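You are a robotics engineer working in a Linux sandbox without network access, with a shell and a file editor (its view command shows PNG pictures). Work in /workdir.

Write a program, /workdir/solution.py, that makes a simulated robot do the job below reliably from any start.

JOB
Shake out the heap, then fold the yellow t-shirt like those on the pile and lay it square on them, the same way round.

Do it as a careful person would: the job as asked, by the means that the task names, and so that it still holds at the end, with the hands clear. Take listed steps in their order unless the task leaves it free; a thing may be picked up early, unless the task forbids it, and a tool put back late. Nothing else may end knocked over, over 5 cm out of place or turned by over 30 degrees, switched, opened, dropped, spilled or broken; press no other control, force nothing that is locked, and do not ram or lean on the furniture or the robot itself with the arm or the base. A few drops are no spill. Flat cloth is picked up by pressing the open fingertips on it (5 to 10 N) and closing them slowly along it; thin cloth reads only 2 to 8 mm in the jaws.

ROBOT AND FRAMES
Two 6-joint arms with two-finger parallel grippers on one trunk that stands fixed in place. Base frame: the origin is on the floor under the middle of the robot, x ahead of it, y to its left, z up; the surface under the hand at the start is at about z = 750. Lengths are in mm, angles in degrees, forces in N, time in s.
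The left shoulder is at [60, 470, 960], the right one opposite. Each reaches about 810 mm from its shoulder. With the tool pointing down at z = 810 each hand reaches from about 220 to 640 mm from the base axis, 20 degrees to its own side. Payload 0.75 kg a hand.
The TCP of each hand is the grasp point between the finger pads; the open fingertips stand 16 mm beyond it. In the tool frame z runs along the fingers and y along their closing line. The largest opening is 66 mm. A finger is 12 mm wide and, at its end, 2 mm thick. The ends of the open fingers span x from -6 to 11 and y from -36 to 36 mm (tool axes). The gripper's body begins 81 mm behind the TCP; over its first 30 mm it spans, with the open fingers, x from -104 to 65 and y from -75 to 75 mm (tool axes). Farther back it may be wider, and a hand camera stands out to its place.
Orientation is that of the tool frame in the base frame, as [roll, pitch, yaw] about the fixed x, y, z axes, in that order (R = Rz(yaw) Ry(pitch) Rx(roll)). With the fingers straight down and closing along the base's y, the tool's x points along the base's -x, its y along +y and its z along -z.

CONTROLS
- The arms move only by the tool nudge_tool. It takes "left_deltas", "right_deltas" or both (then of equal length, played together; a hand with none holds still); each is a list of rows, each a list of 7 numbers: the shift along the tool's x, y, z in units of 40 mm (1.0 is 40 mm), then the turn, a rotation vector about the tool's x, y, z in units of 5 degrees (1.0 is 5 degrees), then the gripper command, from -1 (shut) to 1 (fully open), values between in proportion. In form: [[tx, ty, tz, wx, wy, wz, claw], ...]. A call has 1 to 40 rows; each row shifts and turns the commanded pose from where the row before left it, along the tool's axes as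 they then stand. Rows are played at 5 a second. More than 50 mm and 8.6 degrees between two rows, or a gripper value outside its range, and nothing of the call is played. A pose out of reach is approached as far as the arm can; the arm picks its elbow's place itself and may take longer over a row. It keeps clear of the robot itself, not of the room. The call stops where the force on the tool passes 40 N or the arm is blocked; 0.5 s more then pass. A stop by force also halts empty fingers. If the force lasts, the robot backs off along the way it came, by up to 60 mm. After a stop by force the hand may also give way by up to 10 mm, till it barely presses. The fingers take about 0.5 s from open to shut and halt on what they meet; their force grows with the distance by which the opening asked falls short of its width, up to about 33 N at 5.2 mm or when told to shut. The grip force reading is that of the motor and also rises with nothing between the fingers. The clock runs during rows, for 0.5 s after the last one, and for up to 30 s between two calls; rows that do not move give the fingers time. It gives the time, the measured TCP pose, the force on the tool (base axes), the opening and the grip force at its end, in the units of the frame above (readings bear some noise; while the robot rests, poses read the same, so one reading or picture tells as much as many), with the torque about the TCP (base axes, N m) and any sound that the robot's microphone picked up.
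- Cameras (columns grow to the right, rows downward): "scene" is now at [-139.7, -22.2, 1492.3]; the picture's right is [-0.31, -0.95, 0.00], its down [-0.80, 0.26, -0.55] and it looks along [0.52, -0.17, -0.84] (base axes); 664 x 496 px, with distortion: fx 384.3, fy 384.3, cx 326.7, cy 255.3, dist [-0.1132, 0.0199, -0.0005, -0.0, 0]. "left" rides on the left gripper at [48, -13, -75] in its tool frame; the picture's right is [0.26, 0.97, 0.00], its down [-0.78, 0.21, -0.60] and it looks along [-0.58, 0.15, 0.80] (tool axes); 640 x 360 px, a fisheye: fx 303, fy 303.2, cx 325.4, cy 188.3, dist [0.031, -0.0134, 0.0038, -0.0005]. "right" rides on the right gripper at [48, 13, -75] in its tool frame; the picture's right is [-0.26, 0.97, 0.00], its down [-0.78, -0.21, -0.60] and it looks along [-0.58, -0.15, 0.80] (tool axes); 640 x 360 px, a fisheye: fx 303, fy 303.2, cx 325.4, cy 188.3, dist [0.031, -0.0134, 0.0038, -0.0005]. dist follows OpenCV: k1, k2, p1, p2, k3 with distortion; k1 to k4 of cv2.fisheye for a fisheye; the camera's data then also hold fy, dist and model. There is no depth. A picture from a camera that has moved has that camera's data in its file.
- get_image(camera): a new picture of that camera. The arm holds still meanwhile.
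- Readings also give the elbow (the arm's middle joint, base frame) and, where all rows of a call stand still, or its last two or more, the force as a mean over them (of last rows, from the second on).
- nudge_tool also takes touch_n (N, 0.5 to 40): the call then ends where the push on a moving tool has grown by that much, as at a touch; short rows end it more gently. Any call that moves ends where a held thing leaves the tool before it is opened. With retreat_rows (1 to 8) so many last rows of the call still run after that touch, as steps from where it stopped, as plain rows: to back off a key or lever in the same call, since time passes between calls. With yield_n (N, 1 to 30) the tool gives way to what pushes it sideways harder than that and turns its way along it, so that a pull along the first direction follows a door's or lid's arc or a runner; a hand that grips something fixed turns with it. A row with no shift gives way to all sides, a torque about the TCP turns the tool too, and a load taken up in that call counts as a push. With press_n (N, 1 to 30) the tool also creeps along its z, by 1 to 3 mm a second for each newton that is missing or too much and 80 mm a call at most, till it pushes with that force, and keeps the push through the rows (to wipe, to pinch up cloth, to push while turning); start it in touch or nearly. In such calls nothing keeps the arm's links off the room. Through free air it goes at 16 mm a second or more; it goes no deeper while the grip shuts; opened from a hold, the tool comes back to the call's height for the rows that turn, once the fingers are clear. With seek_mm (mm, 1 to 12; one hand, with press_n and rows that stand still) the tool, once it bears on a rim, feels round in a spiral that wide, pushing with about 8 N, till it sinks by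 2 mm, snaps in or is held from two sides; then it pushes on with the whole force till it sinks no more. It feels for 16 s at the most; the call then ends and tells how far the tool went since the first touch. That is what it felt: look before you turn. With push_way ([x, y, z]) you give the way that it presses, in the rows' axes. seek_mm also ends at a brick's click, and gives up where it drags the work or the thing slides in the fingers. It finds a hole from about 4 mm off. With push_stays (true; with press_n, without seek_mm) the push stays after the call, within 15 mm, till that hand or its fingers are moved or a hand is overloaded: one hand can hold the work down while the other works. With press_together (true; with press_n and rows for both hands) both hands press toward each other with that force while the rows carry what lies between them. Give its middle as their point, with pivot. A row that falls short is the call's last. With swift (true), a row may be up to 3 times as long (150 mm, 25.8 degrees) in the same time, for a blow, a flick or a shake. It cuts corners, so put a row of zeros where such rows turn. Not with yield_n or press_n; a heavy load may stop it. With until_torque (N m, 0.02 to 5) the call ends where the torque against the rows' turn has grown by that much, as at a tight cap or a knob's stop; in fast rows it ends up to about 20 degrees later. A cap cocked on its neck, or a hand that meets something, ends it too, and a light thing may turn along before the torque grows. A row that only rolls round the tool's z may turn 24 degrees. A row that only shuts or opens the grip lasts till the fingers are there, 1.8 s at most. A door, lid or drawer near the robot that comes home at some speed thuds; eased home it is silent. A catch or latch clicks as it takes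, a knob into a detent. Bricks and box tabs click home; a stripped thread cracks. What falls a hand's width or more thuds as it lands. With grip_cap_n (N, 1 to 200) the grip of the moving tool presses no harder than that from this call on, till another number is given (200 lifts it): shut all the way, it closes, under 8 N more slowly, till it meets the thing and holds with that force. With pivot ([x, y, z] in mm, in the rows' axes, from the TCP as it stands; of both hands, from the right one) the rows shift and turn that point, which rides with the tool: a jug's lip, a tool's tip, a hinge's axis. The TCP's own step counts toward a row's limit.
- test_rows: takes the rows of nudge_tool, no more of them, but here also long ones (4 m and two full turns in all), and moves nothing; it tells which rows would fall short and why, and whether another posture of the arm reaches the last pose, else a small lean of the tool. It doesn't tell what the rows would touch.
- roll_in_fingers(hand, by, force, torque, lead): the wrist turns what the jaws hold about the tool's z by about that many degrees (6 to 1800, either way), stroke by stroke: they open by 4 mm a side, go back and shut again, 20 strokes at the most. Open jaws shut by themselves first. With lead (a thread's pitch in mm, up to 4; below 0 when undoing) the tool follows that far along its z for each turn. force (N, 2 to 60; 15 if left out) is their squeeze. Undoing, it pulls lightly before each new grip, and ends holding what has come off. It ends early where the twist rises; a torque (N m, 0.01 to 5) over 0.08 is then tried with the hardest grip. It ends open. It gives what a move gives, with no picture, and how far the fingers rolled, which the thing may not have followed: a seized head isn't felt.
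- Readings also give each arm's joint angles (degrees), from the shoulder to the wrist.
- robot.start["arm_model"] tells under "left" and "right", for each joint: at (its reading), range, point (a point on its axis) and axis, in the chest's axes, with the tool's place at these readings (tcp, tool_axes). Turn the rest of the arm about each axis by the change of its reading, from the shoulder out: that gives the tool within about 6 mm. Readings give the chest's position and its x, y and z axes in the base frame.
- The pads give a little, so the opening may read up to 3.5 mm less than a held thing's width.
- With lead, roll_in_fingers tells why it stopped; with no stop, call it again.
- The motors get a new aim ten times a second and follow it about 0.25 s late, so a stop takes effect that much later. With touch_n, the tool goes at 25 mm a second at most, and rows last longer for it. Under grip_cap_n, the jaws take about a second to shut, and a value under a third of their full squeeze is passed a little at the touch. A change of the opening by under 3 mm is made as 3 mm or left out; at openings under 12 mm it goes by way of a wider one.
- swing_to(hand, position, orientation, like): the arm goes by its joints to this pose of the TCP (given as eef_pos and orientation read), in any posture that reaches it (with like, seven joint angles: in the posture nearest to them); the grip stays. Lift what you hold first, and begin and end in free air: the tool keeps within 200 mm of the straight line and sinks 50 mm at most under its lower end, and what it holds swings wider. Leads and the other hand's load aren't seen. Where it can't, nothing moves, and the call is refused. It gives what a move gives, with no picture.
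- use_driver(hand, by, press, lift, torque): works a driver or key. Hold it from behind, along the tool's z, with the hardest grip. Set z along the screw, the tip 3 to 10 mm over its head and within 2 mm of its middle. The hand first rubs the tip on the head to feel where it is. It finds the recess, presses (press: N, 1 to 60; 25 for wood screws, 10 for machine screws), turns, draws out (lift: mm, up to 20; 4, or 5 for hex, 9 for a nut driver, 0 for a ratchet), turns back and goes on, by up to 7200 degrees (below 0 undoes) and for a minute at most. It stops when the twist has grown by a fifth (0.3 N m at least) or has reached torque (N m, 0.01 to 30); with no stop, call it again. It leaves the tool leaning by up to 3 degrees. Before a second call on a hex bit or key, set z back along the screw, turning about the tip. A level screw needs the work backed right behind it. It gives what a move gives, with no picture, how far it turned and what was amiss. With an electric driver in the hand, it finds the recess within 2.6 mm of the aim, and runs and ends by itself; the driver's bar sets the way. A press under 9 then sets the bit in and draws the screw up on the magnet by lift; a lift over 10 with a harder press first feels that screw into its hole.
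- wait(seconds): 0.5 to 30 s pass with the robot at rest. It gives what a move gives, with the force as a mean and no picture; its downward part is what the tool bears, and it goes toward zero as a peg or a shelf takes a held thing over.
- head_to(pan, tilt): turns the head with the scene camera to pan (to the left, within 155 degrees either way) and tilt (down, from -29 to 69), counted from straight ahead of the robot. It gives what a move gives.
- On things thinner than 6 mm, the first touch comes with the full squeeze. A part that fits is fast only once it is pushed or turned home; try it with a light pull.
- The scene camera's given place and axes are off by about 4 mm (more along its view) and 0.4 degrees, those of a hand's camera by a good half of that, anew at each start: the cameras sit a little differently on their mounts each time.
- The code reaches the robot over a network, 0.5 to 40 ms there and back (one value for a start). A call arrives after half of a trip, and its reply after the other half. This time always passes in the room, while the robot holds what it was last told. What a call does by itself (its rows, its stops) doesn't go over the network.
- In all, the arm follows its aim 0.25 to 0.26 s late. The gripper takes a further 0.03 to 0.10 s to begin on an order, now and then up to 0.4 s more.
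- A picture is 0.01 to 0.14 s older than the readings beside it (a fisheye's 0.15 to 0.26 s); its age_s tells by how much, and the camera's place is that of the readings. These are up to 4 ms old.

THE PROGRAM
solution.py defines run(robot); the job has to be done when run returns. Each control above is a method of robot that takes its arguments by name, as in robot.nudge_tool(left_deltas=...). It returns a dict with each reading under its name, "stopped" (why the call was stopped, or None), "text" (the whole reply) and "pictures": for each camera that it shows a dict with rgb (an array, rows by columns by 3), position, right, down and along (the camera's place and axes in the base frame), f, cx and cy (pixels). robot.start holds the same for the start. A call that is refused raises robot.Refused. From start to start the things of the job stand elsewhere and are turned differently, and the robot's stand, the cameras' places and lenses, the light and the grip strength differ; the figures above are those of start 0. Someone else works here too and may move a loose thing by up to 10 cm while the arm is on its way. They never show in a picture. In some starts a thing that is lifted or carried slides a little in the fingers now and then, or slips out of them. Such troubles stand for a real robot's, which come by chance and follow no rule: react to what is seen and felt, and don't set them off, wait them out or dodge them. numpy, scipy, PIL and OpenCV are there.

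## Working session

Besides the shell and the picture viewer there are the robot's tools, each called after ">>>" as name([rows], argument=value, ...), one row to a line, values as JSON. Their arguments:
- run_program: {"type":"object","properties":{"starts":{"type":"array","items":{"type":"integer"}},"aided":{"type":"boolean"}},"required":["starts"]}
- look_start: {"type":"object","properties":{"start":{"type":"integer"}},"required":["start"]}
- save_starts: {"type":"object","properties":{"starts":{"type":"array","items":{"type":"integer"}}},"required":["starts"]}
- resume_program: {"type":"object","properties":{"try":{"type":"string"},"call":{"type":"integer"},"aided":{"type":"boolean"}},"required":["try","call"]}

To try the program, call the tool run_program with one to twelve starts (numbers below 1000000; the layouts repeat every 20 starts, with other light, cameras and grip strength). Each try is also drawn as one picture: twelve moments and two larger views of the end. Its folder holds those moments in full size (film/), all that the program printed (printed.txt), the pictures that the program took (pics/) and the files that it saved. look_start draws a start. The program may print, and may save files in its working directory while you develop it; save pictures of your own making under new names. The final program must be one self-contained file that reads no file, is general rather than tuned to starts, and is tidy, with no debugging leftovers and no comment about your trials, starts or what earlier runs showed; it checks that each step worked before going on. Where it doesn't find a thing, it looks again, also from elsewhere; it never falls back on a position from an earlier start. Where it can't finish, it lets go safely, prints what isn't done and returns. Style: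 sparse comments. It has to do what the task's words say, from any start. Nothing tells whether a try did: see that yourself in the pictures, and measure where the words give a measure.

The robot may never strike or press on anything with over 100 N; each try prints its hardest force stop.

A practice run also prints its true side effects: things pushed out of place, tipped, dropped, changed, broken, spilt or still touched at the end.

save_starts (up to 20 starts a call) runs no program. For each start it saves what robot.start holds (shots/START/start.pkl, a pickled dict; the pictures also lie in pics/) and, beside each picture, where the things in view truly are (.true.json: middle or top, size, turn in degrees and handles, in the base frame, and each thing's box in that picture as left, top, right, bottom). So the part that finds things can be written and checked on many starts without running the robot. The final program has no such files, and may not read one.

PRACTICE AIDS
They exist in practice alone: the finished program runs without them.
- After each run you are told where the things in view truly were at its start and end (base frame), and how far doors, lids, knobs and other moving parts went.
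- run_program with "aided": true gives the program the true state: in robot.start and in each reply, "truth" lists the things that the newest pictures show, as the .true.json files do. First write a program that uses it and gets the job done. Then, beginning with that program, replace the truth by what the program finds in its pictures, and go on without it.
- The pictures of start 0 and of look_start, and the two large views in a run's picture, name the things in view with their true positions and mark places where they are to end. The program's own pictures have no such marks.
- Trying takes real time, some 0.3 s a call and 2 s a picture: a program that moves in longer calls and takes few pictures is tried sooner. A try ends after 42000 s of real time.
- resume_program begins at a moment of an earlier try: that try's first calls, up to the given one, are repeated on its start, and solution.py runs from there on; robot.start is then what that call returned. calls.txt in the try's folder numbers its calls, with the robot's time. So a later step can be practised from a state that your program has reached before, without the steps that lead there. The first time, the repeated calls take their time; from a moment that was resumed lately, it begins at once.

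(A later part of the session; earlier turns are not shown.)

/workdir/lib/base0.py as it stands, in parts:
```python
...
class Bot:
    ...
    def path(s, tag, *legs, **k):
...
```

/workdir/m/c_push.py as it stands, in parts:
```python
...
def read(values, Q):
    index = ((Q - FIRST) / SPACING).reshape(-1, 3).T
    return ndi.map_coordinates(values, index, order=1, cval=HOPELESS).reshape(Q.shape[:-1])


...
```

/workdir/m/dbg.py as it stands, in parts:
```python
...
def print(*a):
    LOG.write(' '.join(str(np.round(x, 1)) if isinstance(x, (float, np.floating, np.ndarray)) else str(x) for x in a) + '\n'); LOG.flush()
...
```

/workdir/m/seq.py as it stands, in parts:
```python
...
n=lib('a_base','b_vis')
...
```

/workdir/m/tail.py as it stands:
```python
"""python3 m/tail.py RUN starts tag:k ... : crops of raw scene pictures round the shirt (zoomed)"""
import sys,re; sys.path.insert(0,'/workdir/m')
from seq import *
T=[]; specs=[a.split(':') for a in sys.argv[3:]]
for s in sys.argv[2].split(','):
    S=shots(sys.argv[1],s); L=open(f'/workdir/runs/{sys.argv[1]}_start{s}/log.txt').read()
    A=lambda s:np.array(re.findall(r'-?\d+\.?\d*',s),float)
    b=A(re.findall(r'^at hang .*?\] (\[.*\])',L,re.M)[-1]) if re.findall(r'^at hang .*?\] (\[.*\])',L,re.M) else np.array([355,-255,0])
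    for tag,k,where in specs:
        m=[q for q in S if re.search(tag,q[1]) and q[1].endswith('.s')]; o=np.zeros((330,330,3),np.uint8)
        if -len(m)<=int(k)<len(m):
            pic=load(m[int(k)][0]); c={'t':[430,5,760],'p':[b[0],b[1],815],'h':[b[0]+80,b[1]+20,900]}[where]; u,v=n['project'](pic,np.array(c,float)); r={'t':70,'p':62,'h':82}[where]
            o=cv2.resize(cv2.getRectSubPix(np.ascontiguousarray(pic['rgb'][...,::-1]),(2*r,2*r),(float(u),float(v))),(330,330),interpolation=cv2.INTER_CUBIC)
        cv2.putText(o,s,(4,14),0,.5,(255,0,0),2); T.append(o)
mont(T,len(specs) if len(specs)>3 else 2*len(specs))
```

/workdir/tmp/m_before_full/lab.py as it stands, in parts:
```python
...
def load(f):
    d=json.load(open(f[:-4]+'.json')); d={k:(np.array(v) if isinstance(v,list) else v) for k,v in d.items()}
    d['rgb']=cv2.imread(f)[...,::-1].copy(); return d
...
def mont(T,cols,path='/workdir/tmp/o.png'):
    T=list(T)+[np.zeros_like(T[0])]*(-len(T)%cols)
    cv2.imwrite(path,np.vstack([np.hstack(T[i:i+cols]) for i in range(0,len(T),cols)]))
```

```bash
cd /workdir; for s in 044_start408 044_start406 043_start308; do echo == $s; awk '/^packet/{c++} c==1' runs/$s/log.txt | sed -n '1,/^looks/p' | grep -v "TEXT\|get_image" | cut -c1-150 | head -60; done; grep -h "^board" runs/044_start408/log.txt | head -8
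```

```text
== 044_start408
packet [292.3   2.7] -1.7 held [216.1  55.1 219.6 -55.5] error [-7.3 -4.5 -8.6 -3.2]
#126 nudge_tool turn_onto_pile<twice<fold_and_lay dt 95 18:19 clock 147.7 stop None
    l [364, 61, 1034] lag [-1, 3, -13] F [0, 1, -5] w 7.9 q [37, 58, -64]
    r [360, -68, 1037] lag [-1, -3, -13] F [1, -1, -5] w 8.2 q [19, 69, -46]
#127 nudge_tool turn_onto_pile<twice<fold_and_lay dt 94 18:21 clock 150.8 stop None
    l [514, -155, 1036] lag [2, 4, -5] F [-11, 18, -3] w 7.3 q [-9, 26, -6]
    r [565, -268, 1036] lag [0, 2, -8] F [17, 4, 4] w 7.9 q [32, 89, -109]
    T [[486, -201, 924], [552, -272, 881], [537, -234, 895], [467, -166, 927]] [524.0, -192.0, 842.0] 0.1 1071.0 | c [524.0, -215.0, 968.0] [[537, -30
at hang [ 435.  -270.    24.5] [ 435.  -270.    24.5]
#129 nudge_tool turn_onto_pile<twice<fold_and_lay dt 44 18:21 clock 152.1 stop None
    l [522, -152, 983] lag [3, 4, -3] F [-8, 15, 0] w 7.3 q [-16, 27, -4]
    r [571, -268, 995] lag [-2, -1, 5] F [2, 1, 3] w 7.9 q [32, 81, -114]
    T [[505, -200, 870], [566, -274, 838], [554, -233, 851], [483, -165, 871]] [548.0, -194.0, 795.0] 0.1 1027.0 | c [537.0, -215.0, 921.0] [[545, -30
#131 nudge_tool turn_onto_pile<twice<fold_and_lay dt 50 18:22 clock 153.7 stop None
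    l [472, -178, 922] lag [3, 4, -4] F [-10, 19, -1] w 7.3 q [-14, 31, 0]
    r [527, -287, 914] lag [-1, 3, -6] F [12, 3, -1] w 7.9 q [34, 70, -123]
    T [[460, -196, 812], [561, -284, 769], [536, -235, 782], [453, -171, 811]] [527.0, -187.0, 764.0] 0.2 955.0 | c [501.0, -225.0, 856.0] [[546, -312
#133 nudge_tool turn_onto_pile<twice<fold_and_lay dt 66 18:23 clock 155.4 stop None
    l [383, -224, 856] lag [5, 4, -6] F [-7, 20, 3] w 7.3 q [-16, 30, 12]
    r [433, -334, 862] lag [0, 4, -2] F [9, 1, -3] w 7.9 q [34, 62, -133]
    T [[441, -200, 813], [559, -290, 800], [532, -232, 803], [437, -170, 807]] [515.0, -186.0, 778.0] 0.2 894.0 | c [446.0, -253.0, 831.0] [[445, -356
#135 nudge_tool turn_onto_pile<twice<fold_and_lay dt 47 18:24 clock 156.5 stop None
    l [339, -249, 832] lag [9, 3, 3] F [2, -3, 4] w 7.3 q [-18, 22, 20]
    r [386, -357, 825] lag [1, 4, -1] F [8, 1, -3] w 7.9 q [35, 56, -139]
    T [[398, -216, 814], [520, -297, 816], [486, -245, 805], [392, -187, 810]] [484.0, -181.0, 805.0] 0.2 866.0 | c [403.0, -270.0, 822.0] [[399, -378
#137 nudge_tool turn_onto_pile<twice<fold_and_lay dt 42 18:25 clock 157.8 stop None
    l [311, -261, 826] lag [9, 2, 1] F [2, -6, 2] w 64.0 q [-10, 16, 19]
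    r [360, -369, 823] lag [1, 4, -2] F [7, 0, -4] w 63.4 q [31, 59, -135]
    T [[399, -216, 814], [521, -296, 814], [486, -245, 805], [393, -187, 810]] [486.0, -181.0, 805.0] 0.3 847.0 | c [401.0, -272.0, 819.0] [[380, -387
#139 nudge_tool turn_onto_pile<twice<fold_and_lay dt 31 18:25 clock 159.2 stop None
    l [270, -281, 839] lag [5, 0, 1] F [0, 0, 4] w 64.0 q [-24, 14, 36]
    r [323, -386, 836] lag [1, 4, 0] F [7, 0, -2] w 63.4 q [30, 60, -137]
#140 nudge_tool turn_onto_pile<twice<fold_and_lay dt 16 18:26 clock 160.2 stop None
    l [269, -276, 898] lag [4, 5, -30] F [0, 2, -5] w 64.0 q [-15, 23, 27]
    r [316, -388, 922] lag [-5, 3, -5] F [-1, 1, -5] w 63.4 q [26, 76, -129]
#141 swing_to park<turn_onto_pile<twice dt 4 18:26 clock 162.6 stop None
    l [291, 499, 1027] lag [26, 780, 99] F [6, -1, 3] w 64.0 q [0, 88, -17]
#142 swing_to park<turn_onto_pile<twice dt 4 18:26 clock 164.8 stop None
    r [287, -498, 1022] lag [-34, -107, 95] F [0, 0, -4] w 63.4 q [0, 88, -18]
#143 nudge_tool park<turn_onto_pile<twice dt 1 18:26 clock 165.7 stop None
    l [290, 500, 1027] lag [0, 0, -3] F [6, 2, 3] w 45.9 q [0, 88, -17]
    r [287, -499, 1022] lag [-3, 1, -8] F [-1, 2, -4] w 45.5 q [0, 88, -18]
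    T [[400, -215, 814], [521, -296, 814], [486, -245, 805], [393, -187, 810]] [486.0, -181.0, 805.0] 0.3 847.0 | c [400.0, -273.0, 819.0] [[379, -388
board [ 435.  -270.    24.5] true [ 422. -271.   25.]
#145 nudge_tool pile_flaws<fold_and_lay dt 2 18:26 clock 167.3 stop None
    r [425, -245, 1141] lag [1, -2, -7] F [-10, -5, -8] w 66.0 q [16, 104, 93]
#147 nudge_tool park<pile_flaws<fold_and_lay dt 3 18:26 clock 168.6 stop None
    l [290, 500, 1027] lag [0, 0, -3] F [4, 1, 3] w 45.9 q [0, 88, -17]
    r [291, -497, 1028] lag [1, 3, -2] F [4, 1, 2] w 46.5 q [0, 88, -16]
looks [-0.5 26.5 17.5 -4.5] [ 1.  10.   4.4  4. ] 8039 32 [43. 56.] [  3. -23.   2.]
== 044_start406
packet [300.2  -8.4] 1.0 held [208.8  57.9 210.9 -58. ] error [-3.5 -0.4 -3.4 -1.4]
#145 nudge_tool turn_onto_pile<twice<fold_and_lay dt 105 18:21 clock 189.4 stop None
    l [371, 58, 1025] lag [0, 1, -14] F [0, 0, -6] w 7.0 q [37, 56, -62]
    r [372, -74, 1026] lag [-2, -1, -14] F [0, 0, -6] w 6.7 q [22, 70, -52]
#146 nudge_tool turn_onto_pile<twice<fold_and_lay dt 105 18:22 clock 192.7 stop None
    l [536, -144, 1026] lag [3, 2, -8] F [-9, 17, -2] w 6.9 q [-18, 26, 2]
    r [596, -255, 1034] lag [-1, 5, -2] F [1, 0, 2] w 6.4 q [33, 94, -109]
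    T [[526, -192, 870], [584, -259, 891], [587, -262, 912], [540, -174, 934]] [572.0, -204.0, 836.0] 0.1 1063.0 | c [556.0, -208.0, 960.0] [[556, -30
at hang [ 461. -268.   28.] [ 461. -268.   28.]
#148 nudge_tool turn_onto_pile<twice<fold_and_lay dt 42 18:23 clock 194.2 stop None
    l [538, -145, 979] lag [-2, -3, 1] F [-2, 0, 2] w 7.0 q [-11, 26, -2]
    r [602, -253, 978] lag [-2, 3, -3] F [-17, -3, -4] w 6.4 q [33, 89, -113]
    T [[527, -182, 821], [593, -249, 836], [595, -253, 856], [542, -169, 886]] [576.0, -190.0, 785.0] 0.1 1010.0 | c [560.0, -202.0, 909.0] [[561, -29
#150 nudge_tool turn_onto_pile<twice<fold_and_lay dt 49 18:24 clock 195.9 stop None
    l [504, -165, 911] lag [3, 1, -6] F [-7, 13, 1] w 7.0 q [-14, 30, 2]
    r [561, -277, 910] lag [-1, 5, -12] F [16, 3, 0] w 6.4 q [33, 77, -123]
    T [[531, -186, 806], [584, -253, 794], [601, -251, 802], [538, -169, 819]] [585.0, -195.0, 752.0] 0.1 942.0 | c [543.0, -214.0, 850.0] [[569, -306
#152 nudge_tool turn_onto_pile<twice<fold_and_lay dt 70 18:25 clock 197.6 stop None
    l [414, -215, 855] lag [5, 4, -6] F [-6, 17, 3] w 7.0 q [-21, 29, 16]
    r [473, -326, 859] lag [0, 7, -9] F [10, 2, -2] w 6.4 q [33, 68, -132]
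    T [[512, -184, 809], [565, -258, 812], [559, -263, 824], [483, -190, 832]] [558.0, -185.0, 782.0] 0.2 889.0 | c [483.0, -244.0, 831.0] [[483, -344
SHORT left 3 [ 364.8 -245.8  830.4]
#154 nudge_tool turn_onto_pile<twice<fold_and_lay dt 39 18:26 clock 198.8 stop None
    l [375, -241, 833] lag [11, 2, 3] F [2, -4, 3] w 7.0 q [-18, 18, 24]
    r [429, -351, 826] lag [0, 8, -7] F [8, 2, -4] w 6.4 q [33, 63, -138]
    T [[475, -196, 817], [534, -271, 816], [525, -279, 823], [439, -208, 827]] [532.0, -187.0, 805.0] 0.2 863.0 | c [446.0, -261.0, 822.0] [[441, -368
SHORT left 6 [ 335.2 -260.4  821.3]
#156 nudge_tool turn_onto_pile<twice<fold_and_lay dt 40 18:27 clock 200.1 stop None
    l [340, -254, 824] lag [7, 0, -1] F [1, -6, 2] w 64.3 q [-22, 14, 31]
    r [404, -366, 823] lag [0, 6, -8] F [8, 1, -4] w 63.6 q [28, 65, -134]
    T [[476, -196, 815], [533, -274, 816], [524, -282, 822], [442, -208, 827]] [536.0, -190.0, 805.0] 0.3 844.0 | c [443.0, -265.0, 819.0] [[416, -386
SHORT left 12 [ 299.5 -280.6  833.3]
#158 nudge_tool turn_onto_pile<twice<fold_and_lay dt 33 18:27 clock 201.5 stop None
    l [301, -268, 832] lag [5, 1, -7] F [-3, 18, 2] w 64.3 q [-19, 18, 32]
    r [369, -385, 836] lag [1, 7, -7] F [8, 0, -3] w 63.6 q [28, 65, -137]
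#159 nudge_tool turn_onto_pile<twice<fold_and_lay dt 17 18:27 clock 202.4 stop None
    l [301, -265, 899] lag [5, 4, -30] F [-1, 2, -4] w 64.3 q [-13, 28, 26]
    r [365, -388, 922] lag [-3, 5, -11] F [-2, 0, -4] w 63.6 q [25, 80, -130]
#160 nudge_tool park<turn_onto_pile<twice dt 4 18:28 clock 205.1 stop None
    l [281, 494, 1028] lag [-9, -6, -2] F [-5, -2, -4] w 46.3 q [1, 88, -17]
    r [287, -499, 1019] lag [-3, 1, -11] F [0, -1, -5] w 45.6 q [1, 86, -19]
    T [[476, -196, 816], [533, -274, 816], [524, -282, 822], [441, -208, 827]] [534.0, -190.0, 805.0] 0.3 843.0 | c [442.0, -265.0, 819.0] [[415, -386
board [ 461. -268.   28.] true [ 452. -264.   28.]
#162 nudge_tool pile_flaws<fold_and_lay dt 3 18:28 clock 206.6 stop None
    r [445, -245, 1144] lag [-3, -3, -4] F [-12, -5, -10] w 65.9 q [18, 106, 89]
#164 nudge_tool park<pile_flaws<fold_and_lay dt 2 18:28 clock 207.9 stop None
    l [282, 494, 1028] lag [-8, -6, -2] F [-2, -2, -3] w 46.3 q [1, 88, -17]
    r [294, -497, 1027] lag [4, 3, -3] F [6, 0, 4] w 46.1 q [2, 87, -18]
looks [ 4.5  4.5  3.5 -2.5] [5.4 5.  2.4 7. ] 8240 11 [59. 28.] [ 1.  -4.  -0.5]
== 043_start308
packet [315.3 -22.1] 5.6 held [195.6  57.4 203.6 -65.4] error [ 1.1 -5.3 -0.1 -5.9]
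#245 nudge_tool turn_onto_pile<twice<fold_and_lay dt 59 15:42 clock 302.5 stop None
    l [378, 45, 1001] lag [-3, 3, -24] F [1, 0, -5] w 8.0 q [34, 51, -57]
    r [395, -95, 1010] lag [-1, -1, -24] F [1, 1, -6] w 4.8 q [24, 74, -62]
SHORT left 6 [ 543.9 -168.3 1020.6]
#246 nudge_tool turn_onto_pile<twice<fold_and_lay dt 60 15:43 clock 305.4 stop None
    l [541, -160, 999] lag [0, 3, -22] F [-12, 14, 0] w 7.4 q [8, 14, -30]
    r [584, -290, 1008] lag [-3, 8, -20] F [16, 5, 3] w 4.5 q [31, 85, -107]
at hang [ 444. -263.   19.] [ 444. -263.   19.]
SHORT left 6 [ 551.5 -165.7  965.6]
#248 nudge_tool turn_onto_pile<twice<fold_and_lay dt 22 15:43 clock 306.8 stop None
    l [542, -163, 944] lag [-6, -2, -21] F [-13, 12, 2] w 7.4 q [10, 13, -32]
    r [589, -290, 965] lag [-5, 5, -9] F [1, 2, 4] w 4.5 q [32, 77, -112]
SHORT left 9 [ 558.6 -166.9  956.9]
#250 nudge_tool turn_onto_pile<twice<fold_and_lay dt 28 15:44 clock 308.2 stop None
    l [515, -179, 914] lag [0, 3, -15] F [-2, 3, 1] w 7.4 q [19, 14, -36]
    r [551, -309, 902] lag [-3, 4, -21] F [10, 2, -2] w 4.5 q [33, 69, -119]
#252 nudge_tool turn_onto_pile<twice<fold_and_lay dt 37 15:45 clock 309.9 stop None
    l [422, -209, 851] lag [2, 6, -16] F [-7, 12, 3] w 7.4 q [6, 26, -16]
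    r [456, -342, 862] lag [-4, 3, -12] F [10, 1, -2] w 4.5 q [33, 62, -126]
#254 nudge_tool turn_onto_pile<twice<fold_and_lay dt 27 15:45 clock 311.1 stop None
    l [381, -223, 824] lag [6, 8, -16] F [-7, 18, 3] w 7.4 q [7, 27, -12]
    r [414, -359, 827] lag [-3, 3, -9] F [8, 1, -2] w 4.5 q [34, 57, -131]
#256 nudge_tool turn_onto_pile<twice<fold_and_lay dt 27 15:45 clock 312.5 stop None
    l [346, -236, 822] lag [3, 6, -20] F [-3, 8, 2] w 64.3 q [13, 28, -11]
    r [388, -370, 824] lag [-2, 2, -10] F [6, 0, -5] w 64.0 q [31, 60, -128]
#258 nudge_tool turn_onto_pile<twice<fold_and_lay dt 23 15:46 clock 313.8 stop None
    l [304, -248, 825] lag [0, 7, -31] F [-4, 12, 0] w 64.3 q [9, 30, -5]
    r [349, -383, 839] lag [-3, 2, -6] F [8, 1, -2] w 64.0 q [30, 60, -129]
#259 nudge_tool turn_onto_pile<twice<fold_and_lay dt 16 15:46 clock 314.7 stop None
    l [303, -252, 905] lag [-2, 4, -40] F [4, -10, -4] w 64.3 q [10, 33, -4]
    r [344, -384, 922] lag [-7, 0, -13] F [0, 1, -3] w 64.0 q [27, 75, -121]
#260 nudge_tool park<turn_onto_pile<twice dt 16 15:46 clock 316.8 stop None
    l [283, 497, 1027] lag [-7, -3, -3] F [-4, 1, -3] w 46.4 q [0, 88, -17]
    r [284, -495, 1019] lag [-6, 5, -11] F [0, 0, -5] w 45.8 q [0, 87, -18]
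board [ 444. -263.   19.] true None
#262 nudge_tool pile_flaws<fold_and_lay dt 3 15:46 clock 318.4 stop None
    r [439, -238, 1141] lag [3, -2, -8] F [-9, -6, -8] w 65.9 q [15, 103, 99]
#264 nudge_tool park<pile_flaws<fold_and_lay dt 2 15:47 clock 319.8 stop None
    l [283, 498, 1028] lag [-7, -2, -2] F [-4, -2, -3] w 46.4 q [0, 88, -17]
    r [290, -499, 1029] lag [0, 1, -1] F [5, -1, 3] w 46.4 q [0, 88, -17]
looks [-1.5 28.5 13.5  2.5] [11. 15.  9.  2.] 7896 0 [39. 24.] [ 14. -22.   2.]
board [ 480.  -337.    -3.5] true [ 467. -337.   -3.]
board [ 480. -335.   -4.] true [ 467. -336.   -4.]
board [ 480. -335.   -4.] true [ 467. -336.   -4.]
board [ 480. -335.   -4.] true [ 467. -336.   -4.]
board [ 472.  -458.    -1.5] true [ 459. -456.   -1.]
board [ 435.  -270.    24.5] true [ 422. -271.   25.]
board [ 435.  -270.    24.5] true [ 422. -271.   25.]
board [ 435.  -270.    24.5] true [ 422. -271.   25.]
```

```bash
cd /workdir; python3 m/tail.py 044 408,406,404 ^turn_onto:1:h ^turn_onto:2:h ^turn_onto:3:p ^turn_onto:4:p ^turn_onto:5:p pile_flaws:0:p; ls runs | grep -E "start(8|108|208|308|408)$"
```

```text
008_start8
025_start8
029_start8
032_start8
034_start8
037_start108
038_start108
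039_start208
042_start208
043_start308
044_start408
```

View /workdir/tmp/o.png

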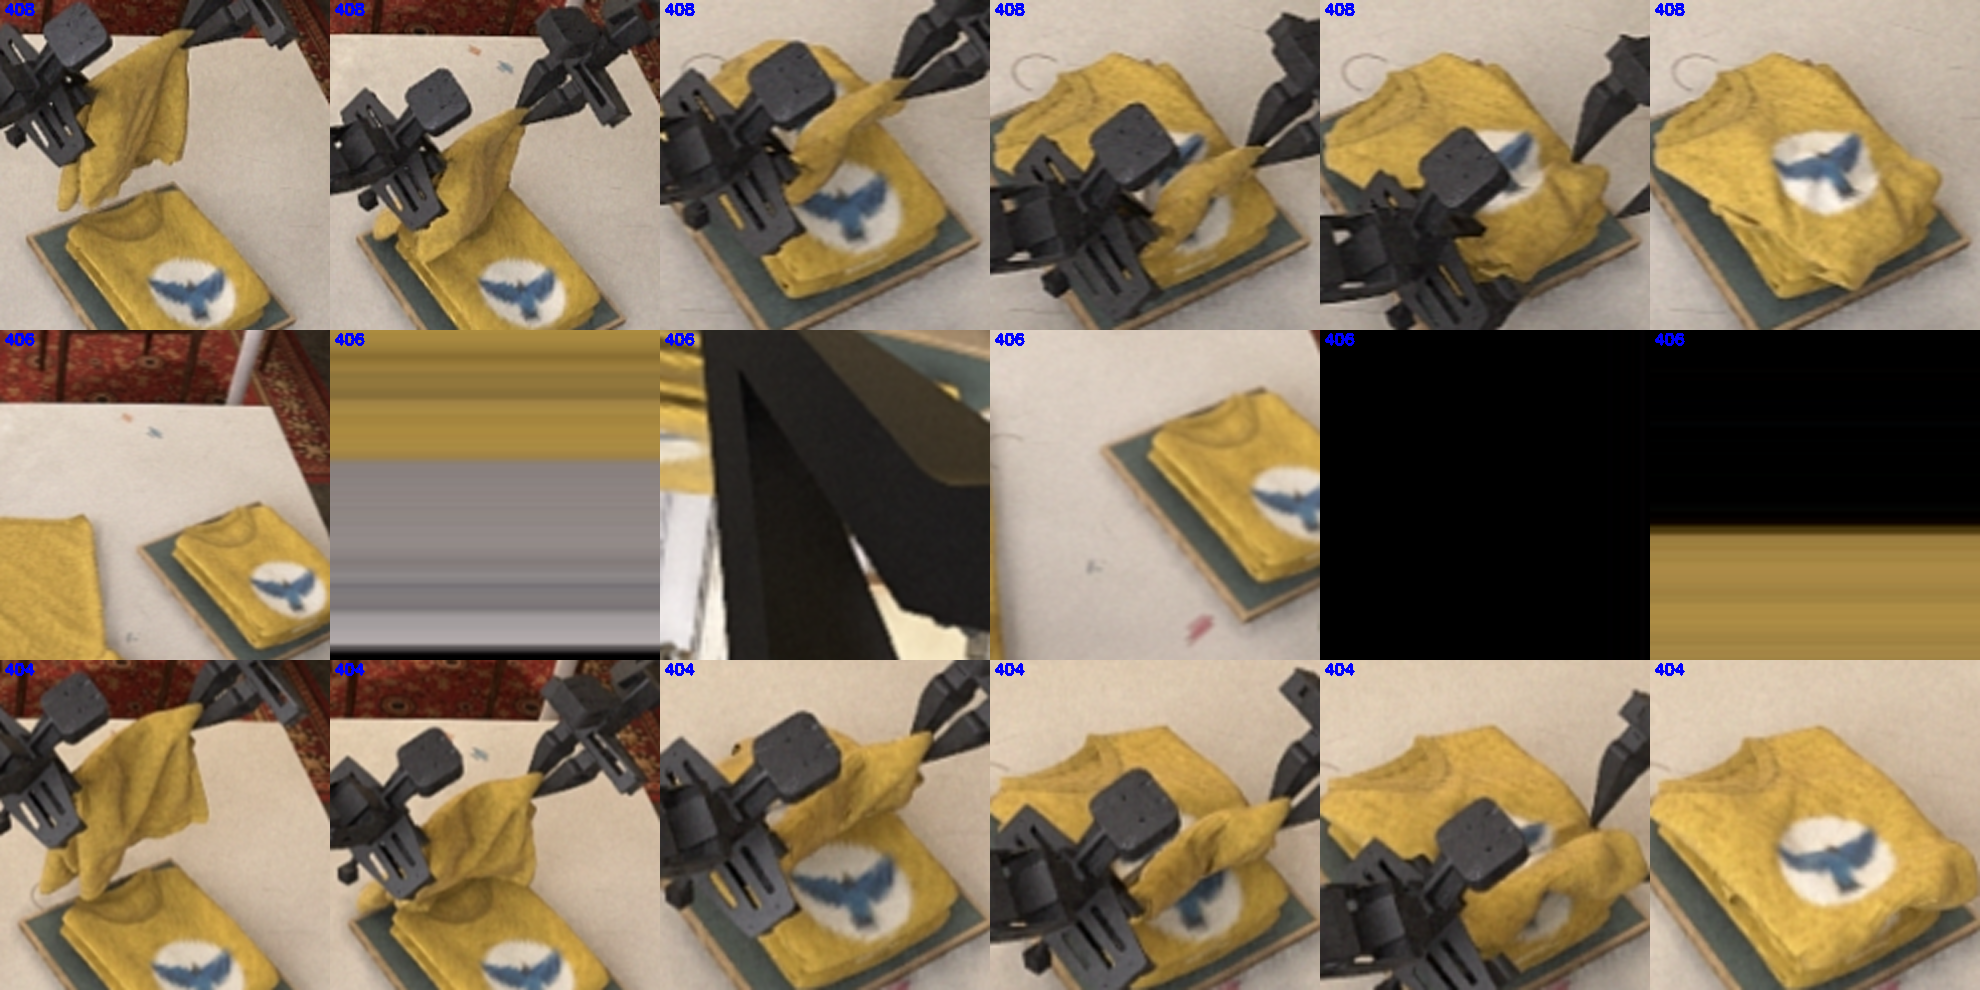

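```bash
cd /workdir; cat > m/t_land.py <<'E'
"""where the hanging packet's ends are, in the true board frame, at each step of laying it"""
import sys,re,glob,numpy as np
A=lambda s:np.array(re.findall(r'-?\d+\.?\d*',s),float)
def loc(p,b):
    c,s=np.cos(np.radians(b[2])),np.sin(np.radians(b[2])); d=p[...,:2]-b[:2]
    return np.stack([d[...,0]*c+d[...,1]*s,-d[...,0]*s+d[...,1]*c,p[...,2]],-1)
for d in sorted(sum([glob.glob(f'/workdir/runs/{r}_start*') for r in sys.argv[1:]],[])):
    L=open(d+'/log.txt').read().split('\n')
    for i,l in enumerate(L):
        if not l.startswith('packet'): continue
        bl=[x for x in L[:i] if x.startswith('board')][-1]
        if 'true None' in bl: continue
        b=A(bl.split('true')[1]); est=A(bl.split('true')[0])
        T=[]; lk=None
        for x in L[i+1:]:
            if x.startswith('    T '): T.append(A(x))
            if x.startswith('looks'): lk=A(x); break
            if x.startswith('packet'): break
        if lk is None or len(T)<6: continue
        f=lambda t,k:' '.join('%4d'%q for q in loc(t[3*k:3*k+3],b))
        e=A(l)[-4:]
        print(d[-12:].replace('_start',' '),'hd%3d'%b[2],'est',(est-b)[:2].astype(int),'| low hemL',f(T[1],0),' hemR',f(T[1],1),' neck',f(T[1],4),'| end hemL',f(T[-1],0)[:9],' hemR',f(T[-1],1)[:9],' neck',f(T[-1],4)[:9],'| beyond',lk[:4].astype(int),'col',lk[10:12].astype(int))
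E
python3 m/t_land.py 040 041 042 044
```

```text
Traceback (most recent call last):
  File "/workdir/m/t_land.py", line 8, in <module>
    L=open(d+'/log.txt').read().split('\n')
      ~~~~^^^^^^^^^^^^^^
FileNotFoundError: [Errno 2] No such file or directory: '/workdir/runs/040_start201/log.txt'
```

```bash
cd /workdir; ls runs | grep -E "^04[0-2]" | tr '\n' ' '; sed -i "s|    L=open(d+'/log.txt')|    if not glob.glob(d+'/log.txt'): continue\n    L=open(d+'/log.txt')|" m/t_land.py; python3 m/t_land.py 041 042 044; grep -m3 -A1 "^packet" runs/042_start208/log.txt; grep -E "^(looks|variant|Trying)" runs/042_start208/log.txt runs/039_start208/log.txt runs/038_start108/log.txt
```

```text
040_start201 041_start205 042_start200 042_start201 042_start202 042_start203 042_start204 042_start205 042_start206 042_start207 042_start208 042_start209 042_start211 042_start212 044 400 hd 24 est [-2 -2] | low hemL  108   34  833  hemR  121  -78  852  neck  154  -14  795 | end hemL   39   37  hemR   37  -65  neck  101    0 | beyond [-4  5  0  2] col [49 -4]
044 400 hd 22 est [-2 -2] | low hemL  108   35  817  hemR  118  -82  831  neck  142   10  777 | end hemL   59   46  hemR   60 -106  neck  104   24 | beyond [ 0 -2 13 12] col [55 18]
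044 401 hd 34 est [2 6] | low hemL  123   61  804  hemR  149  -74  867  neck  160    2  780 | end hemL   73   66  hemR   44  -74  neck  115   17 | beyond [  6 -10   9   2] col [61  8]
044 401 hd 37 est [2 7] | low hemL  115   73  818  hemR  127  -80  842  neck  162  -18  769 | end hemL   58   97  hemR   55  -99  neck  124   12 | beyond [16 -9 12  6] col [81 10]
044 402 hd  5 est [ 1 -9] | low hemL  110   24  822  hemR  126  -65  841  neck  159  -23  789 | end hemL   63   29  hemR   68  -70  neck  116   -2 | beyond [ 0 -5  6  5] col [63 -4]
044 402 hd 22 est [ 2 -8] | low hemL  109   57  826  hemR  108  -57  834  neck  149  -38  793 | end hemL   45   57  hemR   51  -57  neck  106  -35 | beyond [ 4  0 13  5] col [ 55 -34]
044 402 hd 13 est [ 1 -9] | low hemL   92   41  805  hemR  122  -76  838  neck  143  -33  772 | end hemL   81   56  hemR   53  -86  neck  120  -18 | beyond [ 8 -5 19 14] col [ 67 -18]
044 403 hd  5 est [6 5] | low hemL  115   42  820  hemR  122  -54  859  neck  150    5  787 | end hemL   85   59  hemR   73  -65  neck  119   21 | beyond [  6 -10   4   3] col [69 20]
044 403 hd 14 est [6 5] | low hemL  115   24  814  hemR  135  -98  857  neck  146  -21  780 | end hemL   74   53  hemR   68  -84  neck  122   13 | beyond [13 -7 16  8] col [65  8]
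044 404 hd 27 est [ 3 -6] | low hemL  113   19  807  hemR  116  -95  882  neck  153    0  782 | end hemL   68   30  hemR   16  -83  neck  102   22 | beyond [-1  5 11  5] col [47 22]
044 404 hd 28 est [ 5 -5] | low hemL  100   30  833  hemR  126 -106  850  neck  157    0  785 | end hemL   62   33  hemR   58  -93  neck  128   20 | beyond [14 -8 11  8] col [77 22]
044 405 hd 23 est [8 4] | low hemL  107   43  823  hemR  142  -63  819  neck  174   12  795 | end hemL   56   51  hemR   90  -70  neck  106   26 | beyond [ 0  3  8 -2] col [57 14]
044 405 hd 30 est [7 4] | low hemL  118   80  809  hemR  139  -40  861  neck  162   17  793 | end hemL   66   94  hemR   49  -36  neck   89   41 | beyond [  0   3  16 -11] col [35 50]
044 405 hd 30 est [7 5] | low hemL   77   36  841  hemR  130  -33  844  neck  143   -4  779 | end hemL   66   22  hemR   60  -83  neck  127  -52 | beyond [ 4  5 15 -5] col [69  0]
044 406 hd 28 est [ 9 -4] | low hemL  104   37  821  hemR  131  -52  836  neck  144    7  785 | end hemL   53   48  hemR   66  -46  neck  107   26 | beyond [ 4  4  3 -2] col [59 28]
044 406 hd 20 est [ 8 -4] | low hemL  115   22  826  hemR  134  -77  842  neck  135   -1  794 | end hemL   57   43  hemR   79  -92  neck  116   20 | beyond [ 4 -2 15 14] col [65 18]
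044 406 hd 21 est [ 8 -3] | low hemL  106   20  810  hemR  118  -59  842  neck  156    0  783 | end hemL   53   39  hemR   71  -74  neck  103   28 | beyond [ 5 11 16  6] col [51 26]
044 407 hd  2 est [-3 -2] | low hemL  121   31  824  hemR  127  -80  838  neck  151    1  780 | end hemL   75   34  hemR   57  -97  neck  118    5 | beyond [ 3 -6 16  7] col [63 -2]
044 407 hd 18 est [-2 -2] | low hemL  125   70  803  hemR  126  -66  831  neck  151   -5  791 | end hemL   68   95  hemR   63  -83  neck   98    8 | beyond [-5  0 11  1] col [49 10]
044 407 hd  5 est [-3 -2] | low hemL  115   85  824  hemR  121  -42  807  neck  155   22  782 | end hemL   68   96  hemR   81  -58  neck  116   28 | beyond [10 -4 12 -2] col [65 20]
044 408 hd 25 est [13  1] | low hemL  105   29  870  hemR  129  -63  838  neck  146   16  795 | end hemL    3   60  hemR   79  -64  neck   96   54 | beyond [ 0 26 17 -4] col [43 56]
044 408 hd 35 est [13  2] | low hemL   89   35  863  hemR  131  -76  844  neck  140   14  810 | end hemL   11   68  hemR   45  -75  neck   83   57 | beyond [-3 35 13  5] col [35 54]
044 408 hd 25 est [13  1] | low hemL  110   -2  856  hemR  140  -93  852  neck  151    7  810 | end hemL   35   28  hemR   53  -84  neck   85   47 | beyond [-1 25  6 12] col [35 50]
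044 408 hd 35 est [12  1] | low hemL   92   27  847  hemR  123  -51  847  neck  140   -6  789 | end hemL   92  -47  hemR   40 -126  neck  135 -132 | beyond [11 31  5  6] col [39 28]
044 409 hd 12 est [5 0] | low hemL   90   29  834  hemR  140  -50  843  neck  160  -29  791 | end hemL   55   38  hemR   72  -58  neck  116  -13 | beyond [  9 -10  -1   0] col [ 67 -20]
044 409 hd 11 est [5 0] | low hemL  117   19  851  hemR  126  -34  856  neck  156  -14  789 | end hemL   45   40  hemR   61  -29  neck  108   24 | beyond [  1  -8   1 -11] col [61 20]
044 412 hd 31 est [-1  4] | low hemL  119   18  828  hemR  125  -59  839  neck  158  -21  785 | end hemL   89   89  hemR   66   -9  neck  122   42 | beyond [  6 -12  10 -12] col [ 75 -12]
packet [290.9  -9.5] -1.3 held [191.1  59.7 200.7 -57.3] error [ 8.1 -9.7 -0.6  2.4]
#124 nudge_tool turn_onto_pile<twice<fold_and_lay dt 111 06:07 clock 150.8 stop None
--
packet [296.6  -9.7] 3.5 held [195.   61.4 193.3 -64.3] error [ 8.4 -3.7  2.8 -0.5]
#348 nudge_tool turn_onto_pile<twice<fold_and_lay dt 46 06:55 clock 425.6 stop None
runs/042_start208/log.txt:variant 8 {'lie': False, 'rel': 2, 'w': 50}
runs/042_start208/log.txt:Trying again: stopped in row 3 (left hand): the arm was blocked; the commanded pose is now the measured one
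runs/042_start208/log.txt:Trying again: stopped in row 4 (left hand): the arm was blocked; the commanded pose is now the measured one
runs/039_start208/log.txt:variant None {'lie': False}
```

```bash
cd /workdir; cat m/seq.py m/lab.py; ls runs/044_start408/pics | head -5; ls runs/044_start408/pics | wc -l; grep -c get_image runs/044_start408/log.txt; ls runs/044_start406/pics | wc -l; grep -c get_image runs/044_start406/log.txt; head -5 runs/044_start406/calls.txt; cat m/b_vis.py
```

```text
"""python3 m/seq.py RUN starts tags : top views of scene pictures with true marks"""
import sys,re,ast; sys.path.insert(0,'/workdir/m')
from lab import *
n=lib('a_base','b_vis')
def shots(run,s):
    d=f'/workdir/runs/{run}_start{s}'; L=open(d+'/log.txt').read().split('\n'); G=[]
    for i,l in enumerate(L):
        if re.match(r'#\d+ get_image',l):
            m=re.match(r'    T (\[\[.*\]\]) (\[.*?\])',L[i+1]); G.append((l.split()[2],m and (np.array(ast.literal_eval(m[1])),np.array(ast.literal_eval(m[2])))))
    F=sorted(glob.glob(d+'/pics/*.png')); F=F[len(F)-len(G):]
    return [(f,g,t) for f,(g,t) in zip(F,G)]
def view(f,t,z,x=(700,190),y=(270,-270),k=.8):
    U,V=np.meshgrid(np.arange(x[0],x[1],-1/k),np.arange(y[0],y[1],-1/k),indexing='ij')
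    im=n['sample'](load(f),np.dstack([U,V]),z)[...,::-1].astype(np.uint8).copy()
    if t:
        for p,c in [(q,(0,0,255)) for q in t[0]]+[(t[1],(255,0,0))]:
            cv2.circle(im,(int((y[0]-p[1])*k),int((x[0]-p[0])*k)),3,c,-1)
    return im
if __name__=='__main__':
    run=sys.argv[1]; T=[]; specs=[a.split(':') for a in sys.argv[3:]]
    for s in sys.argv[2].split(','):
        S=shots(run,s)
        for tag,k,z,*w in specs:
            m=[q for q in S if re.search(tag,q[1]) and q[1].endswith('.s')]
            w=int(w[0]) if w else 270
            im=view(m[int(k)][0],m[int(k)][2],int(z),y=(w,-w)) if -len(m)<=int(k)<len(m) else np.zeros((408,int(w*1.6),3),np.uint8)
            cv2.putText(im,s,(4,14),0,.5,(255,0,0),2); T.append(im)
    per=len(specs); rows=[np.hstack(T[i:i+per]) for i in range(0,len(T),per)]
    mont(rows,max(1,2100//rows[0].shape[1]))
import sys,json,glob,cv2,pickle,numpy as np
def lib(*parts):
    ns={}; exec(''.join(open(f'/workdir/m/{p}.py').read() for p in parts),ns); return ns
def load(f):
    d=json.load(open(f[:-4]+'.json')); d={k:(np.array(v) if isinstance(v,list) else v) for k,v in d.items()}
    d['rgb']=cv2.imread(f)[...,::-1].copy(); return d
def truth(s,name):
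    T=json.load(open(glob.glob(f'/workdir/shots/{s}/pics/*scene*.true.json')[0]))
    T=T if isinstance(T,list) else T['things']
    t=[t for t in T if t['name']==name]
    return max(t,key=lambda t:t['centre'][2]) if t else None
def mont(T,cols,path='/workdir/tmp/o.png'):
    T=list(T)+[np.zeros_like(T[0])]*(-len(T)%cols)
    cv2.imwrite(path,np.vstack([np.hstack(T[i:i+cols]) for i in range(0,len(T),cols)]))
000_left.json
000_left.png
000_right.json
000_right.png
000_scene.json
372
183
496
245
1 1.2 s head_to
2 2.5 s nudge_tool
3 2.5 s get_image
4 8.4 s nudge_tool
5 10.7 s nudge_tool

# ---------------------------------------------------------------- seeing

RES = 2.0
XS, YS = np.arange(1000, 150, -RES), np.arange(800, -800, -RES)


def project(pic, points):
    d = np.asarray(points, float) - pic['position']
    x, y, z = d @ pic['right'], d @ pic['down'], d @ pic['along']
    k = np.asarray(pic['dist'], float)
    if pic.get('model') == 'fisheye':
        r = np.hypot(x, y) + 1e-9
        t = np.arctan2(r, z)
        s = t * (1 + k[0] * t**2 + k[1] * t**4 + k[2] * t**6 + k[3] * t**8) / r
        u, v = x * s, y * s
    else:
        x, y = x / np.maximum(z, 1e-3), y / np.maximum(z, 1e-3)
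        r2 = x * x + y * y
        s = 1 + k[0] * r2 + k[1] * r2**2 + k[4] * r2**3
        u = x * s + 2 * k[2] * x * y + k[3] * (r2 + 2 * x * x)
        v = y * s + k[2] * (r2 + 2 * y * y) + 2 * k[3] * x * y
    return np.stack([pic['f'] * u + pic['cx'], pic.get('fy', pic['f']) * v + pic['cy']], -1)


def sample(pic, xy, z):
    uv = project(pic, np.dstack([xy, np.broadcast_to(z, xy.shape[:2])])).astype(np.float32)
    return cv2.remap(np.ascontiguousarray(pic['rgb']), uv[..., 0], uv[..., 1], cv2.INTER_LINEAR).astype(np.float32)


def to_xy(px):
    px = np.asarray(px, float)
    return np.stack([XS[0] - RES * px[..., 1], YS[0] - RES * px[..., 0]], -1)


def to_px(xy):
    xy = np.asarray(xy, float)
    return np.stack([(YS[0] - xy[..., 1]) / RES, (XS[0] - xy[..., 0]) / RES], -1)


GRID = np.dstack(np.meshgrid(XS, YS, indexing='ij'))


def top_view(pic, z, xy=GRID):
    """The picture laid out on the level z, in units of the table's colour."""
    table = sample(pic, np.dstack(np.mgrid[250:750:6, -350:350:6]), TABLE).reshape(-1, 3)
    return sample(pic, xy, z) / np.median(table[table[:, 2] >= np.percentile(table[table.any(1), 2], 60)], 0)


def table_mask(pic):
    light = cv2.morphologyEx((top_view(pic, TABLE)[..., 0] > .6).astype(np.uint8), cv2.MORPH_OPEN, np.ones((9, 9)))
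    top = max(cv2.findContours(light, cv2.RETR_EXTERNAL, cv2.CHAIN_APPROX_SIMPLE)[0], key=cv2.contourArea)
    return cv2.fillConvexPoly(0 * light, cv2.convexHull(top), 1)


def yellow(im):
    r, g, b = im[..., 0] + 1e-3, im[..., 1], im[..., 2]
    m = (b < 0.68 * r) & (g > 0.70 * r) & (r > 0.2)
    return cv2.morphologyEx(m.astype(np.uint8), cv2.MORPH_OPEN, np.ones((3, 3), np.uint8))


def corners(pose, hu, hv):
    e, n = axes(pose[2])
    return np.array([pose[:2] + su * hu * e + sv * hv * n for su, sv in ((1, 1), (-1, 1), (-1, -1), (1, -1))])


def shirt_mask(pic, pile, z):
    m = yellow(top_view(pic, z))
    cam = np.asarray(pic['position'])
    hidden = [cam[:2] + (corners(pile, hu, hv) - cam[:2]) * (cam[2] - z) / (cam[2] - top)
              for top, hu, hv in ((750, 134, 124), (810, 124, 104))]
    cv2.fillConvexPoly(m, cv2.convexHull(to_px(np.vstack(hidden)).astype(np.int32)), 0)
    count, labels, stats, middles = cv2.connectedComponentsWithStats(m)
    near = [i for i in range(1, count)
            if abs(to_xy(middles[i])[1]) < 500 and to_xy(middles[i])[0] < 850 and stats[i, 4] > 1500]
    return ndi.binary_fill_holes(labels == max(near, key=lambda i: stats[i, 4], default=-1)).astype(np.uint8)


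def outline(mask):
    c = max(cv2.findContours(mask, cv2.RETR_EXTERNAL, cv2.CHAIN_APPROX_NONE)[0], key=len)[:, 0]
    return to_xy(ndi.gaussian_filter1d(c.astype(float), 1.5, axis=0, mode='wrap'))


def edge_points(scene, mask, thick, eye):
    """The cloth's silhouette as another camera at eye would see it, with outward normals."""
    C = outline(mask)[::3]
    t = np.roll(C, -2, 0) - np.roll(C, 2, 0)
    N = np.stack([t[:, 1], -t[:, 0]], -1) / (np.linalg.norm(t, axis=1, keepdims=True) + 1e-9)
    N *= np.sign(((C - C.mean(0)) * N).sum())

    def height(cam):
        away = C - cam[:2]
        return TABLE + 2 + (thick - 2) * np.clip(.3 + (N * away).sum(1) / np.linalg.norm(away, axis=1), 0, 1)
    cam = np.asarray(scene['position'])
    C = cam[:2] + (C - cam[:2]) * ((cam[2] - height(cam)) / (cam[2] - TABLE - thick / 2))[:, None]
    shown = C[:, 0] > 228
    return np.column_stack([C, height(np.asarray(eye))])[shown], np.column_stack([N, 0 * N[:, 0]])[shown]


def cloth_or_ground(pic, spread=1.):
    """1 where a hand's camera shows cloth, -1 where it shows the table, 0 on the fingers."""
    im = cv2.GaussianBlur(pic['rgb'], (0, 0), 1).astype(np.float32) + 1e-3
    light = im[..., 0] / np.percentile(im[..., 0], 85)
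    pale, warm = im[..., 2] / im[..., 0], (im[..., 1] > .66 * im[..., 0]) & (light > 0.15)
    cloth = warm & (pale < min(.6, np.median(np.r_[pale[warm & (pale < .6)], .6]) + spread))
    above_fingers = np.arange(len(im))[:, None] < 95
    return cloth.astype(np.float32) - (~cloth & ((light > 0.35) | above_fingers & (light > 0.05)))


def find_tip(pic, guess, way, z):
    """The cloth's outermost point along way near guess, in a hand's picture, or None."""
    d = np.dstack(np.meshgrid(*[np.arange(-55., 56)] * 2))
    cloth = ndi.binary_opening(sample(dict(pic, rgb=cloth_or_ground(pic, .16)), guess + d, z) > .5, np.ones((7, 7)))
    edge = d[cloth & ~ndi.binary_erosion(cloth) & (np.linalg.norm(d, axis=-1) < 42)]
    if len(edge) < 15:
        return None
    merit = edge @ way - (edge ** 2).sum(1) / 60
    return guess + edge[merit > merit.max() - 1.5].mean(0)


def hand_offset(pic, tip, P, N):
    """How far the fingertips truly are from where they are read: fits the hand camera's pose to the cloth's edge."""
    side = cloth_or_ground(pic)
    x, prior = np.zeros(6), np.array([7, 7, 3, 3, 3, 3.])

    def seen(y, Q):
        return project(pic, tip + (Q - tip - y[:3]) @ rot(y[3:], 1))
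    for reach in (44, 30, 20, 12, 8, 6):
        uv = seen(x, P)
        normal = (seen(x, P + np.cross([0, 0, 1], N)) - uv)[:, ::-1] * [1, -1]
        normal *= (np.sign((normal * (seen(x, P + N) - uv)).sum(1)) / (np.linalg.norm(normal, axis=1) + 1e-9))[:, None]
        line = (uv[:, None] + np.arange(-reach - 4, reach + 5)[:, None] * normal[:, None]).astype(np.float32)
        profile = cv2.remap(side, line[..., 0], line[..., 1], cv2.INTER_LINEAR)
        edge = ndi.correlate1d(profile, np.array([1, 1, 1, 1, 0, -1, -1, -1, -1]) / 8, axis=1)[:, 4:-4]
        k = np.argmax(edge - 0.2 * abs(np.arange(-reach, reach + 1)) / reach, 1)
        good = edge[np.arange(len(k)), k] > 0.7
        if good.sum() < 15:
            return None
        target = (uv + (k - reach)[:, None] * normal)[good]
        sigma, soft = 750 / np.linalg.norm(P[good] - pic['position'], axis=1) + 0.5, max(1, reach / 8)

        def residual(y):
            r = ((seen(y, P[good]) - target) * normal[good]).sum(1) / sigma
            return np.r_[0.35 * np.sign(r) * soft * np.sqrt(np.log1p((r / soft) ** 2)), y / prior]
        x = least_squares(residual, x, max_nfev=8).x
    return x


def far_ends(C):
    """The two points of an outline that lie farthest apart, each with the way it points."""
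    apart = np.linalg.norm(C[:, None] - C, axis=-1)
    right, left = sorted(C[list(np.unravel_index(apart.argmax(), apart.shape))], key=lambda p: p[1])
    a = heading(left - right)
    near = C[np.linalg.norm(C - left, axis=1) < 50]
    return {'left': (near[(near @ dirv(a - 50)).argmax()], dirv(a - 50), -9 * dirv(a - 10)),
            'right': (right, -dirv(a), 9 * dirv(a))}


def third_corner(C):
    """The point that lies farthest from the line between the far ends, and the end that is farther from it."""
    ends = [p for p, _, _ in far_ends(C).values()]
    corner = C[abs(local(C, ends[0], heading(ends[1] - ends[0]))[1]).argmax()]
    both = sorted((corner, max(ends, key=lambda p: np.linalg.norm(p - corner))), key=lambda p: -p[1])
    ways = [dirv(heading(p - C[np.linalg.norm(C - p, axis=1) < 60].mean(0))) for p in both]
    return {h: (p, way, -12 * way) for h, p, way in zip(HANDS, both, ways)}


def find_hem(C, depth=120):
    """How well the outline shows a hem, a straight edge of the body's width with square corners, and its heading."""
    def cover(t, off, low, high):
        best, i = np.zeros(12), (t - low) / (high - low) * 12
        on = (i >= 0) & (i < 12)
        np.maximum.at(best, i[on].astype(int), np.exp(-(off[on] / 9) ** 2))
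        return best.mean()
    found = [(0, 0)]
    for a in range(-180, 180, 3):
        u, v = local(C, 0, a)
        top = np.percentile(u, 93)
        band = v[(u > top - depth) & (u < top - 25)]
        if len(band) < 20 or np.ptp(band) < 250:
            continue
        mid = (band.max() + band.min()) / 2
        left, right = np.median(band[band > mid]), np.median(band[band < mid])
        edge = u[(u > top - 30) & (v < left - 20) & (v > right + 20)]
        if 250 < left - right < 360 and len(edge) >= 20:
            hem = np.median(edge)
            sides = cover(u, v - left, hem - depth, hem - 15) * cover(u, v - right, hem - depth, hem - 15)
            found.append(((cover(v, u - hem, right + 15, left - 15) ** 2 * sides) ** .25, a))
    return max(found)


def end_corners(C, a, apart=45):
    u = C @ dirv(a)
    edge = C[u > np.percentile(u, 93) - 60]
    ways = sorted((dirv(a + apart), dirv(a - apart)), key=lambda way: -way[1])
    return {h: (edge[(edge @ way).argmax()], way, -13 * way) for h, way in zip(HANDS, ways)}


def hem_corners(C, a, face_up):
    """The ways to share the hem's corners between uncrossed arms; one that lays the shirt on its front comes first."""
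    corners = end_corners(C, a)
    left, right = corners.values()
    onto_front = (wrap(heading(left[1]) - a) < 0) == face_up
    if abs(wrap(a, 180)) > 68:
        return [corners, {'left': right, 'right': left}][::1 if onto_front else -1]
    return [corners] if onto_front or not face_up else []


def opposite_end(C, corners):
    """The point to pull at so that the corners come toward the middle, for the hand on its side."""
    p = min((p for p, _, _ in corners.values()), key=lambda p: p[0])
    h = HANDS[int(p[1] > 0)]
    way = dirv(SIDE[h] * 90)
    return {h: (C[(C @ way - abs(C[:, 0] - max(p[0], 320)) / 2).argmax()], way, -18 * way)}


def side_points(C, origin, a):
    """The hem's right corner and a point of the same side below the sleeve."""
    u, v = local(C, origin, a)
    side = C[(v < 0) & (abs(u + 235) < 10)].mean(0)
    return {'left': (side, dirv(a - 90), 22 * dirv(a + 90)), 'right': end_corners(C, a)['right']}


def sleeve_tips(C, origin, a):
    upper = C[local(C, origin, a)[0] < -250]
    ways = {h: dirv(a + SIDE[h] * 120) for h in HANDS}
    return {h: (upper[(upper @ way).argmax()], way, -12 * way) for h, way in ways.items()}


def strip_frame(C, a=0, depth=(30, 380)):
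    """The middle of the hem and the heading from the collar to the hem, from the two side edges."""
    for _ in range(3):
        e, n = axes(a)
        u, v = C @ e, C @ n
        hem = np.percentile(u, 95)
        band = (u < hem - depth[0]) & (u > max(hem - depth[1], u.min() + 50))
        mid = (v[band].max() + v[band].min()) / 2
        sides = [np.polyfit(u[on] - hem, v[on], 1) for on in (band & (v > mid), band & (v < mid))]
        origin = hem * e + (sides[0][1] + sides[1][1]) / 2 * n
        a += np.degrees(np.arctan((sides[0][0] + sides[1][0]) / 2))
    return origin, a


def collar(C, origin, a):
    u, v = local(C, origin, a)
    near = v[u < u.min() + 16]
    return origin + (u.min() + 8) * dirv(a) + (near.max() + near.min()) / 2 * dirv(a + 90)


def packet_frame(C, a):
    """The collar of a folded shirt and the heading from there to the middle of the fold."""
    a += wrap(cv2.minAreaRect(C.astype(np.float32))[2] - a, 90)
    neck = collar(C, C.mean(0), a)
    u, v = local(C, neck, a)
    near_fold = v[abs(u - u.max() + 45) < 15]
    return neck, a + heading([u.max() - 45, np.percentile(near_fold, [15, 85]).mean()])


def local(C, origin, a):
    e, n = axes(a)
    return (C - origin) @ e, (C - origin) @ n


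def half_width(u, v, at):
    return np.percentile(np.r_[0, v[(abs(u - at) < 10) & (v > 0)]], 80)


def motif(pic, z, middle, radius):
    """The points of the white print near middle."""
    im = top_view(pic, z)
    cloth = yellow(im)
    inside = ndi.binary_fill_holes(cloth) & (cloth == 0) & (im[..., 2] > .8 * im[..., 0])
    return GRID[inside & (np.linalg.norm(GRID - middle, axis=-1) < radius)]
```

```bash
cd /workdir; sed -i "s|F=F\[len(F)-len(G):\]|F=F[3:]|" m/seq.py; ls runs/044_start406/pics/*.png | tail -3; cat > m/t_rel.py <<'E'
"""read fingertips drawn in the scene pictures of laying"""
import sys,re; sys.path.insert(0,'/workdir/m')
from seq import *
A=lambda s:np.array(re.findall(r'-?\d+\.?\d*',s),float)
T=[]
for rs in sys.argv[1].split(','):
    run,s=rs.split('_'); d=f'/workdir/runs/{run}_start{s}'; L=open(d+'/log.txt').read().split('\n'); F=sorted(glob.glob(d+'/pics/*.png'))[3:]
    k=-1; pos={}; got=[]
    for l in L:
        if re.match(r'    [lr] \[',l): pos[l[4]]=A(l)[:3]
        if re.match(r'#\d+ get_image',l):
            k+=1
            if l.split()[2].startswith('turn_onto') and l.split()[2].endswith('.s'): got.append((F[k],dict(pos)))
    for j in map(int,sys.argv[2].split(',')):
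        f,p=got[j]; pic=load(f); c=(p['l']+p['r'])/2-[0,0,30*(j<3)]; u,v=n['project'](pic,c); r=70; K=3.4
        o=cv2.resize(cv2.getRectSubPix(np.ascontiguousarray(pic['rgb'][...,::-1]),(2*r,2*r),(float(u),float(v))),None,fx=K,fy=K,interpolation=cv2.INTER_CUBIC)
        for h in 'lr':
            q=(n['project'](pic,p[h])-[u,v]+r)*K; cv2.circle(o,tuple(q.astype(int).tolist()),4,(0,0,255),-1)
        cv2.putText(o,s,(4,14),0,.5,(255,0,0),2); T.append(o)
mont(T,4)
E
python3 m/t_rel.py 044_408,043_308,044_404,044_406,043_317,044_409 1,4
```

```text
runs/044_start406/pics/986_scene.png
runs/044_start406/pics/988_left.png
runs/044_start406/pics/989_right.png
```

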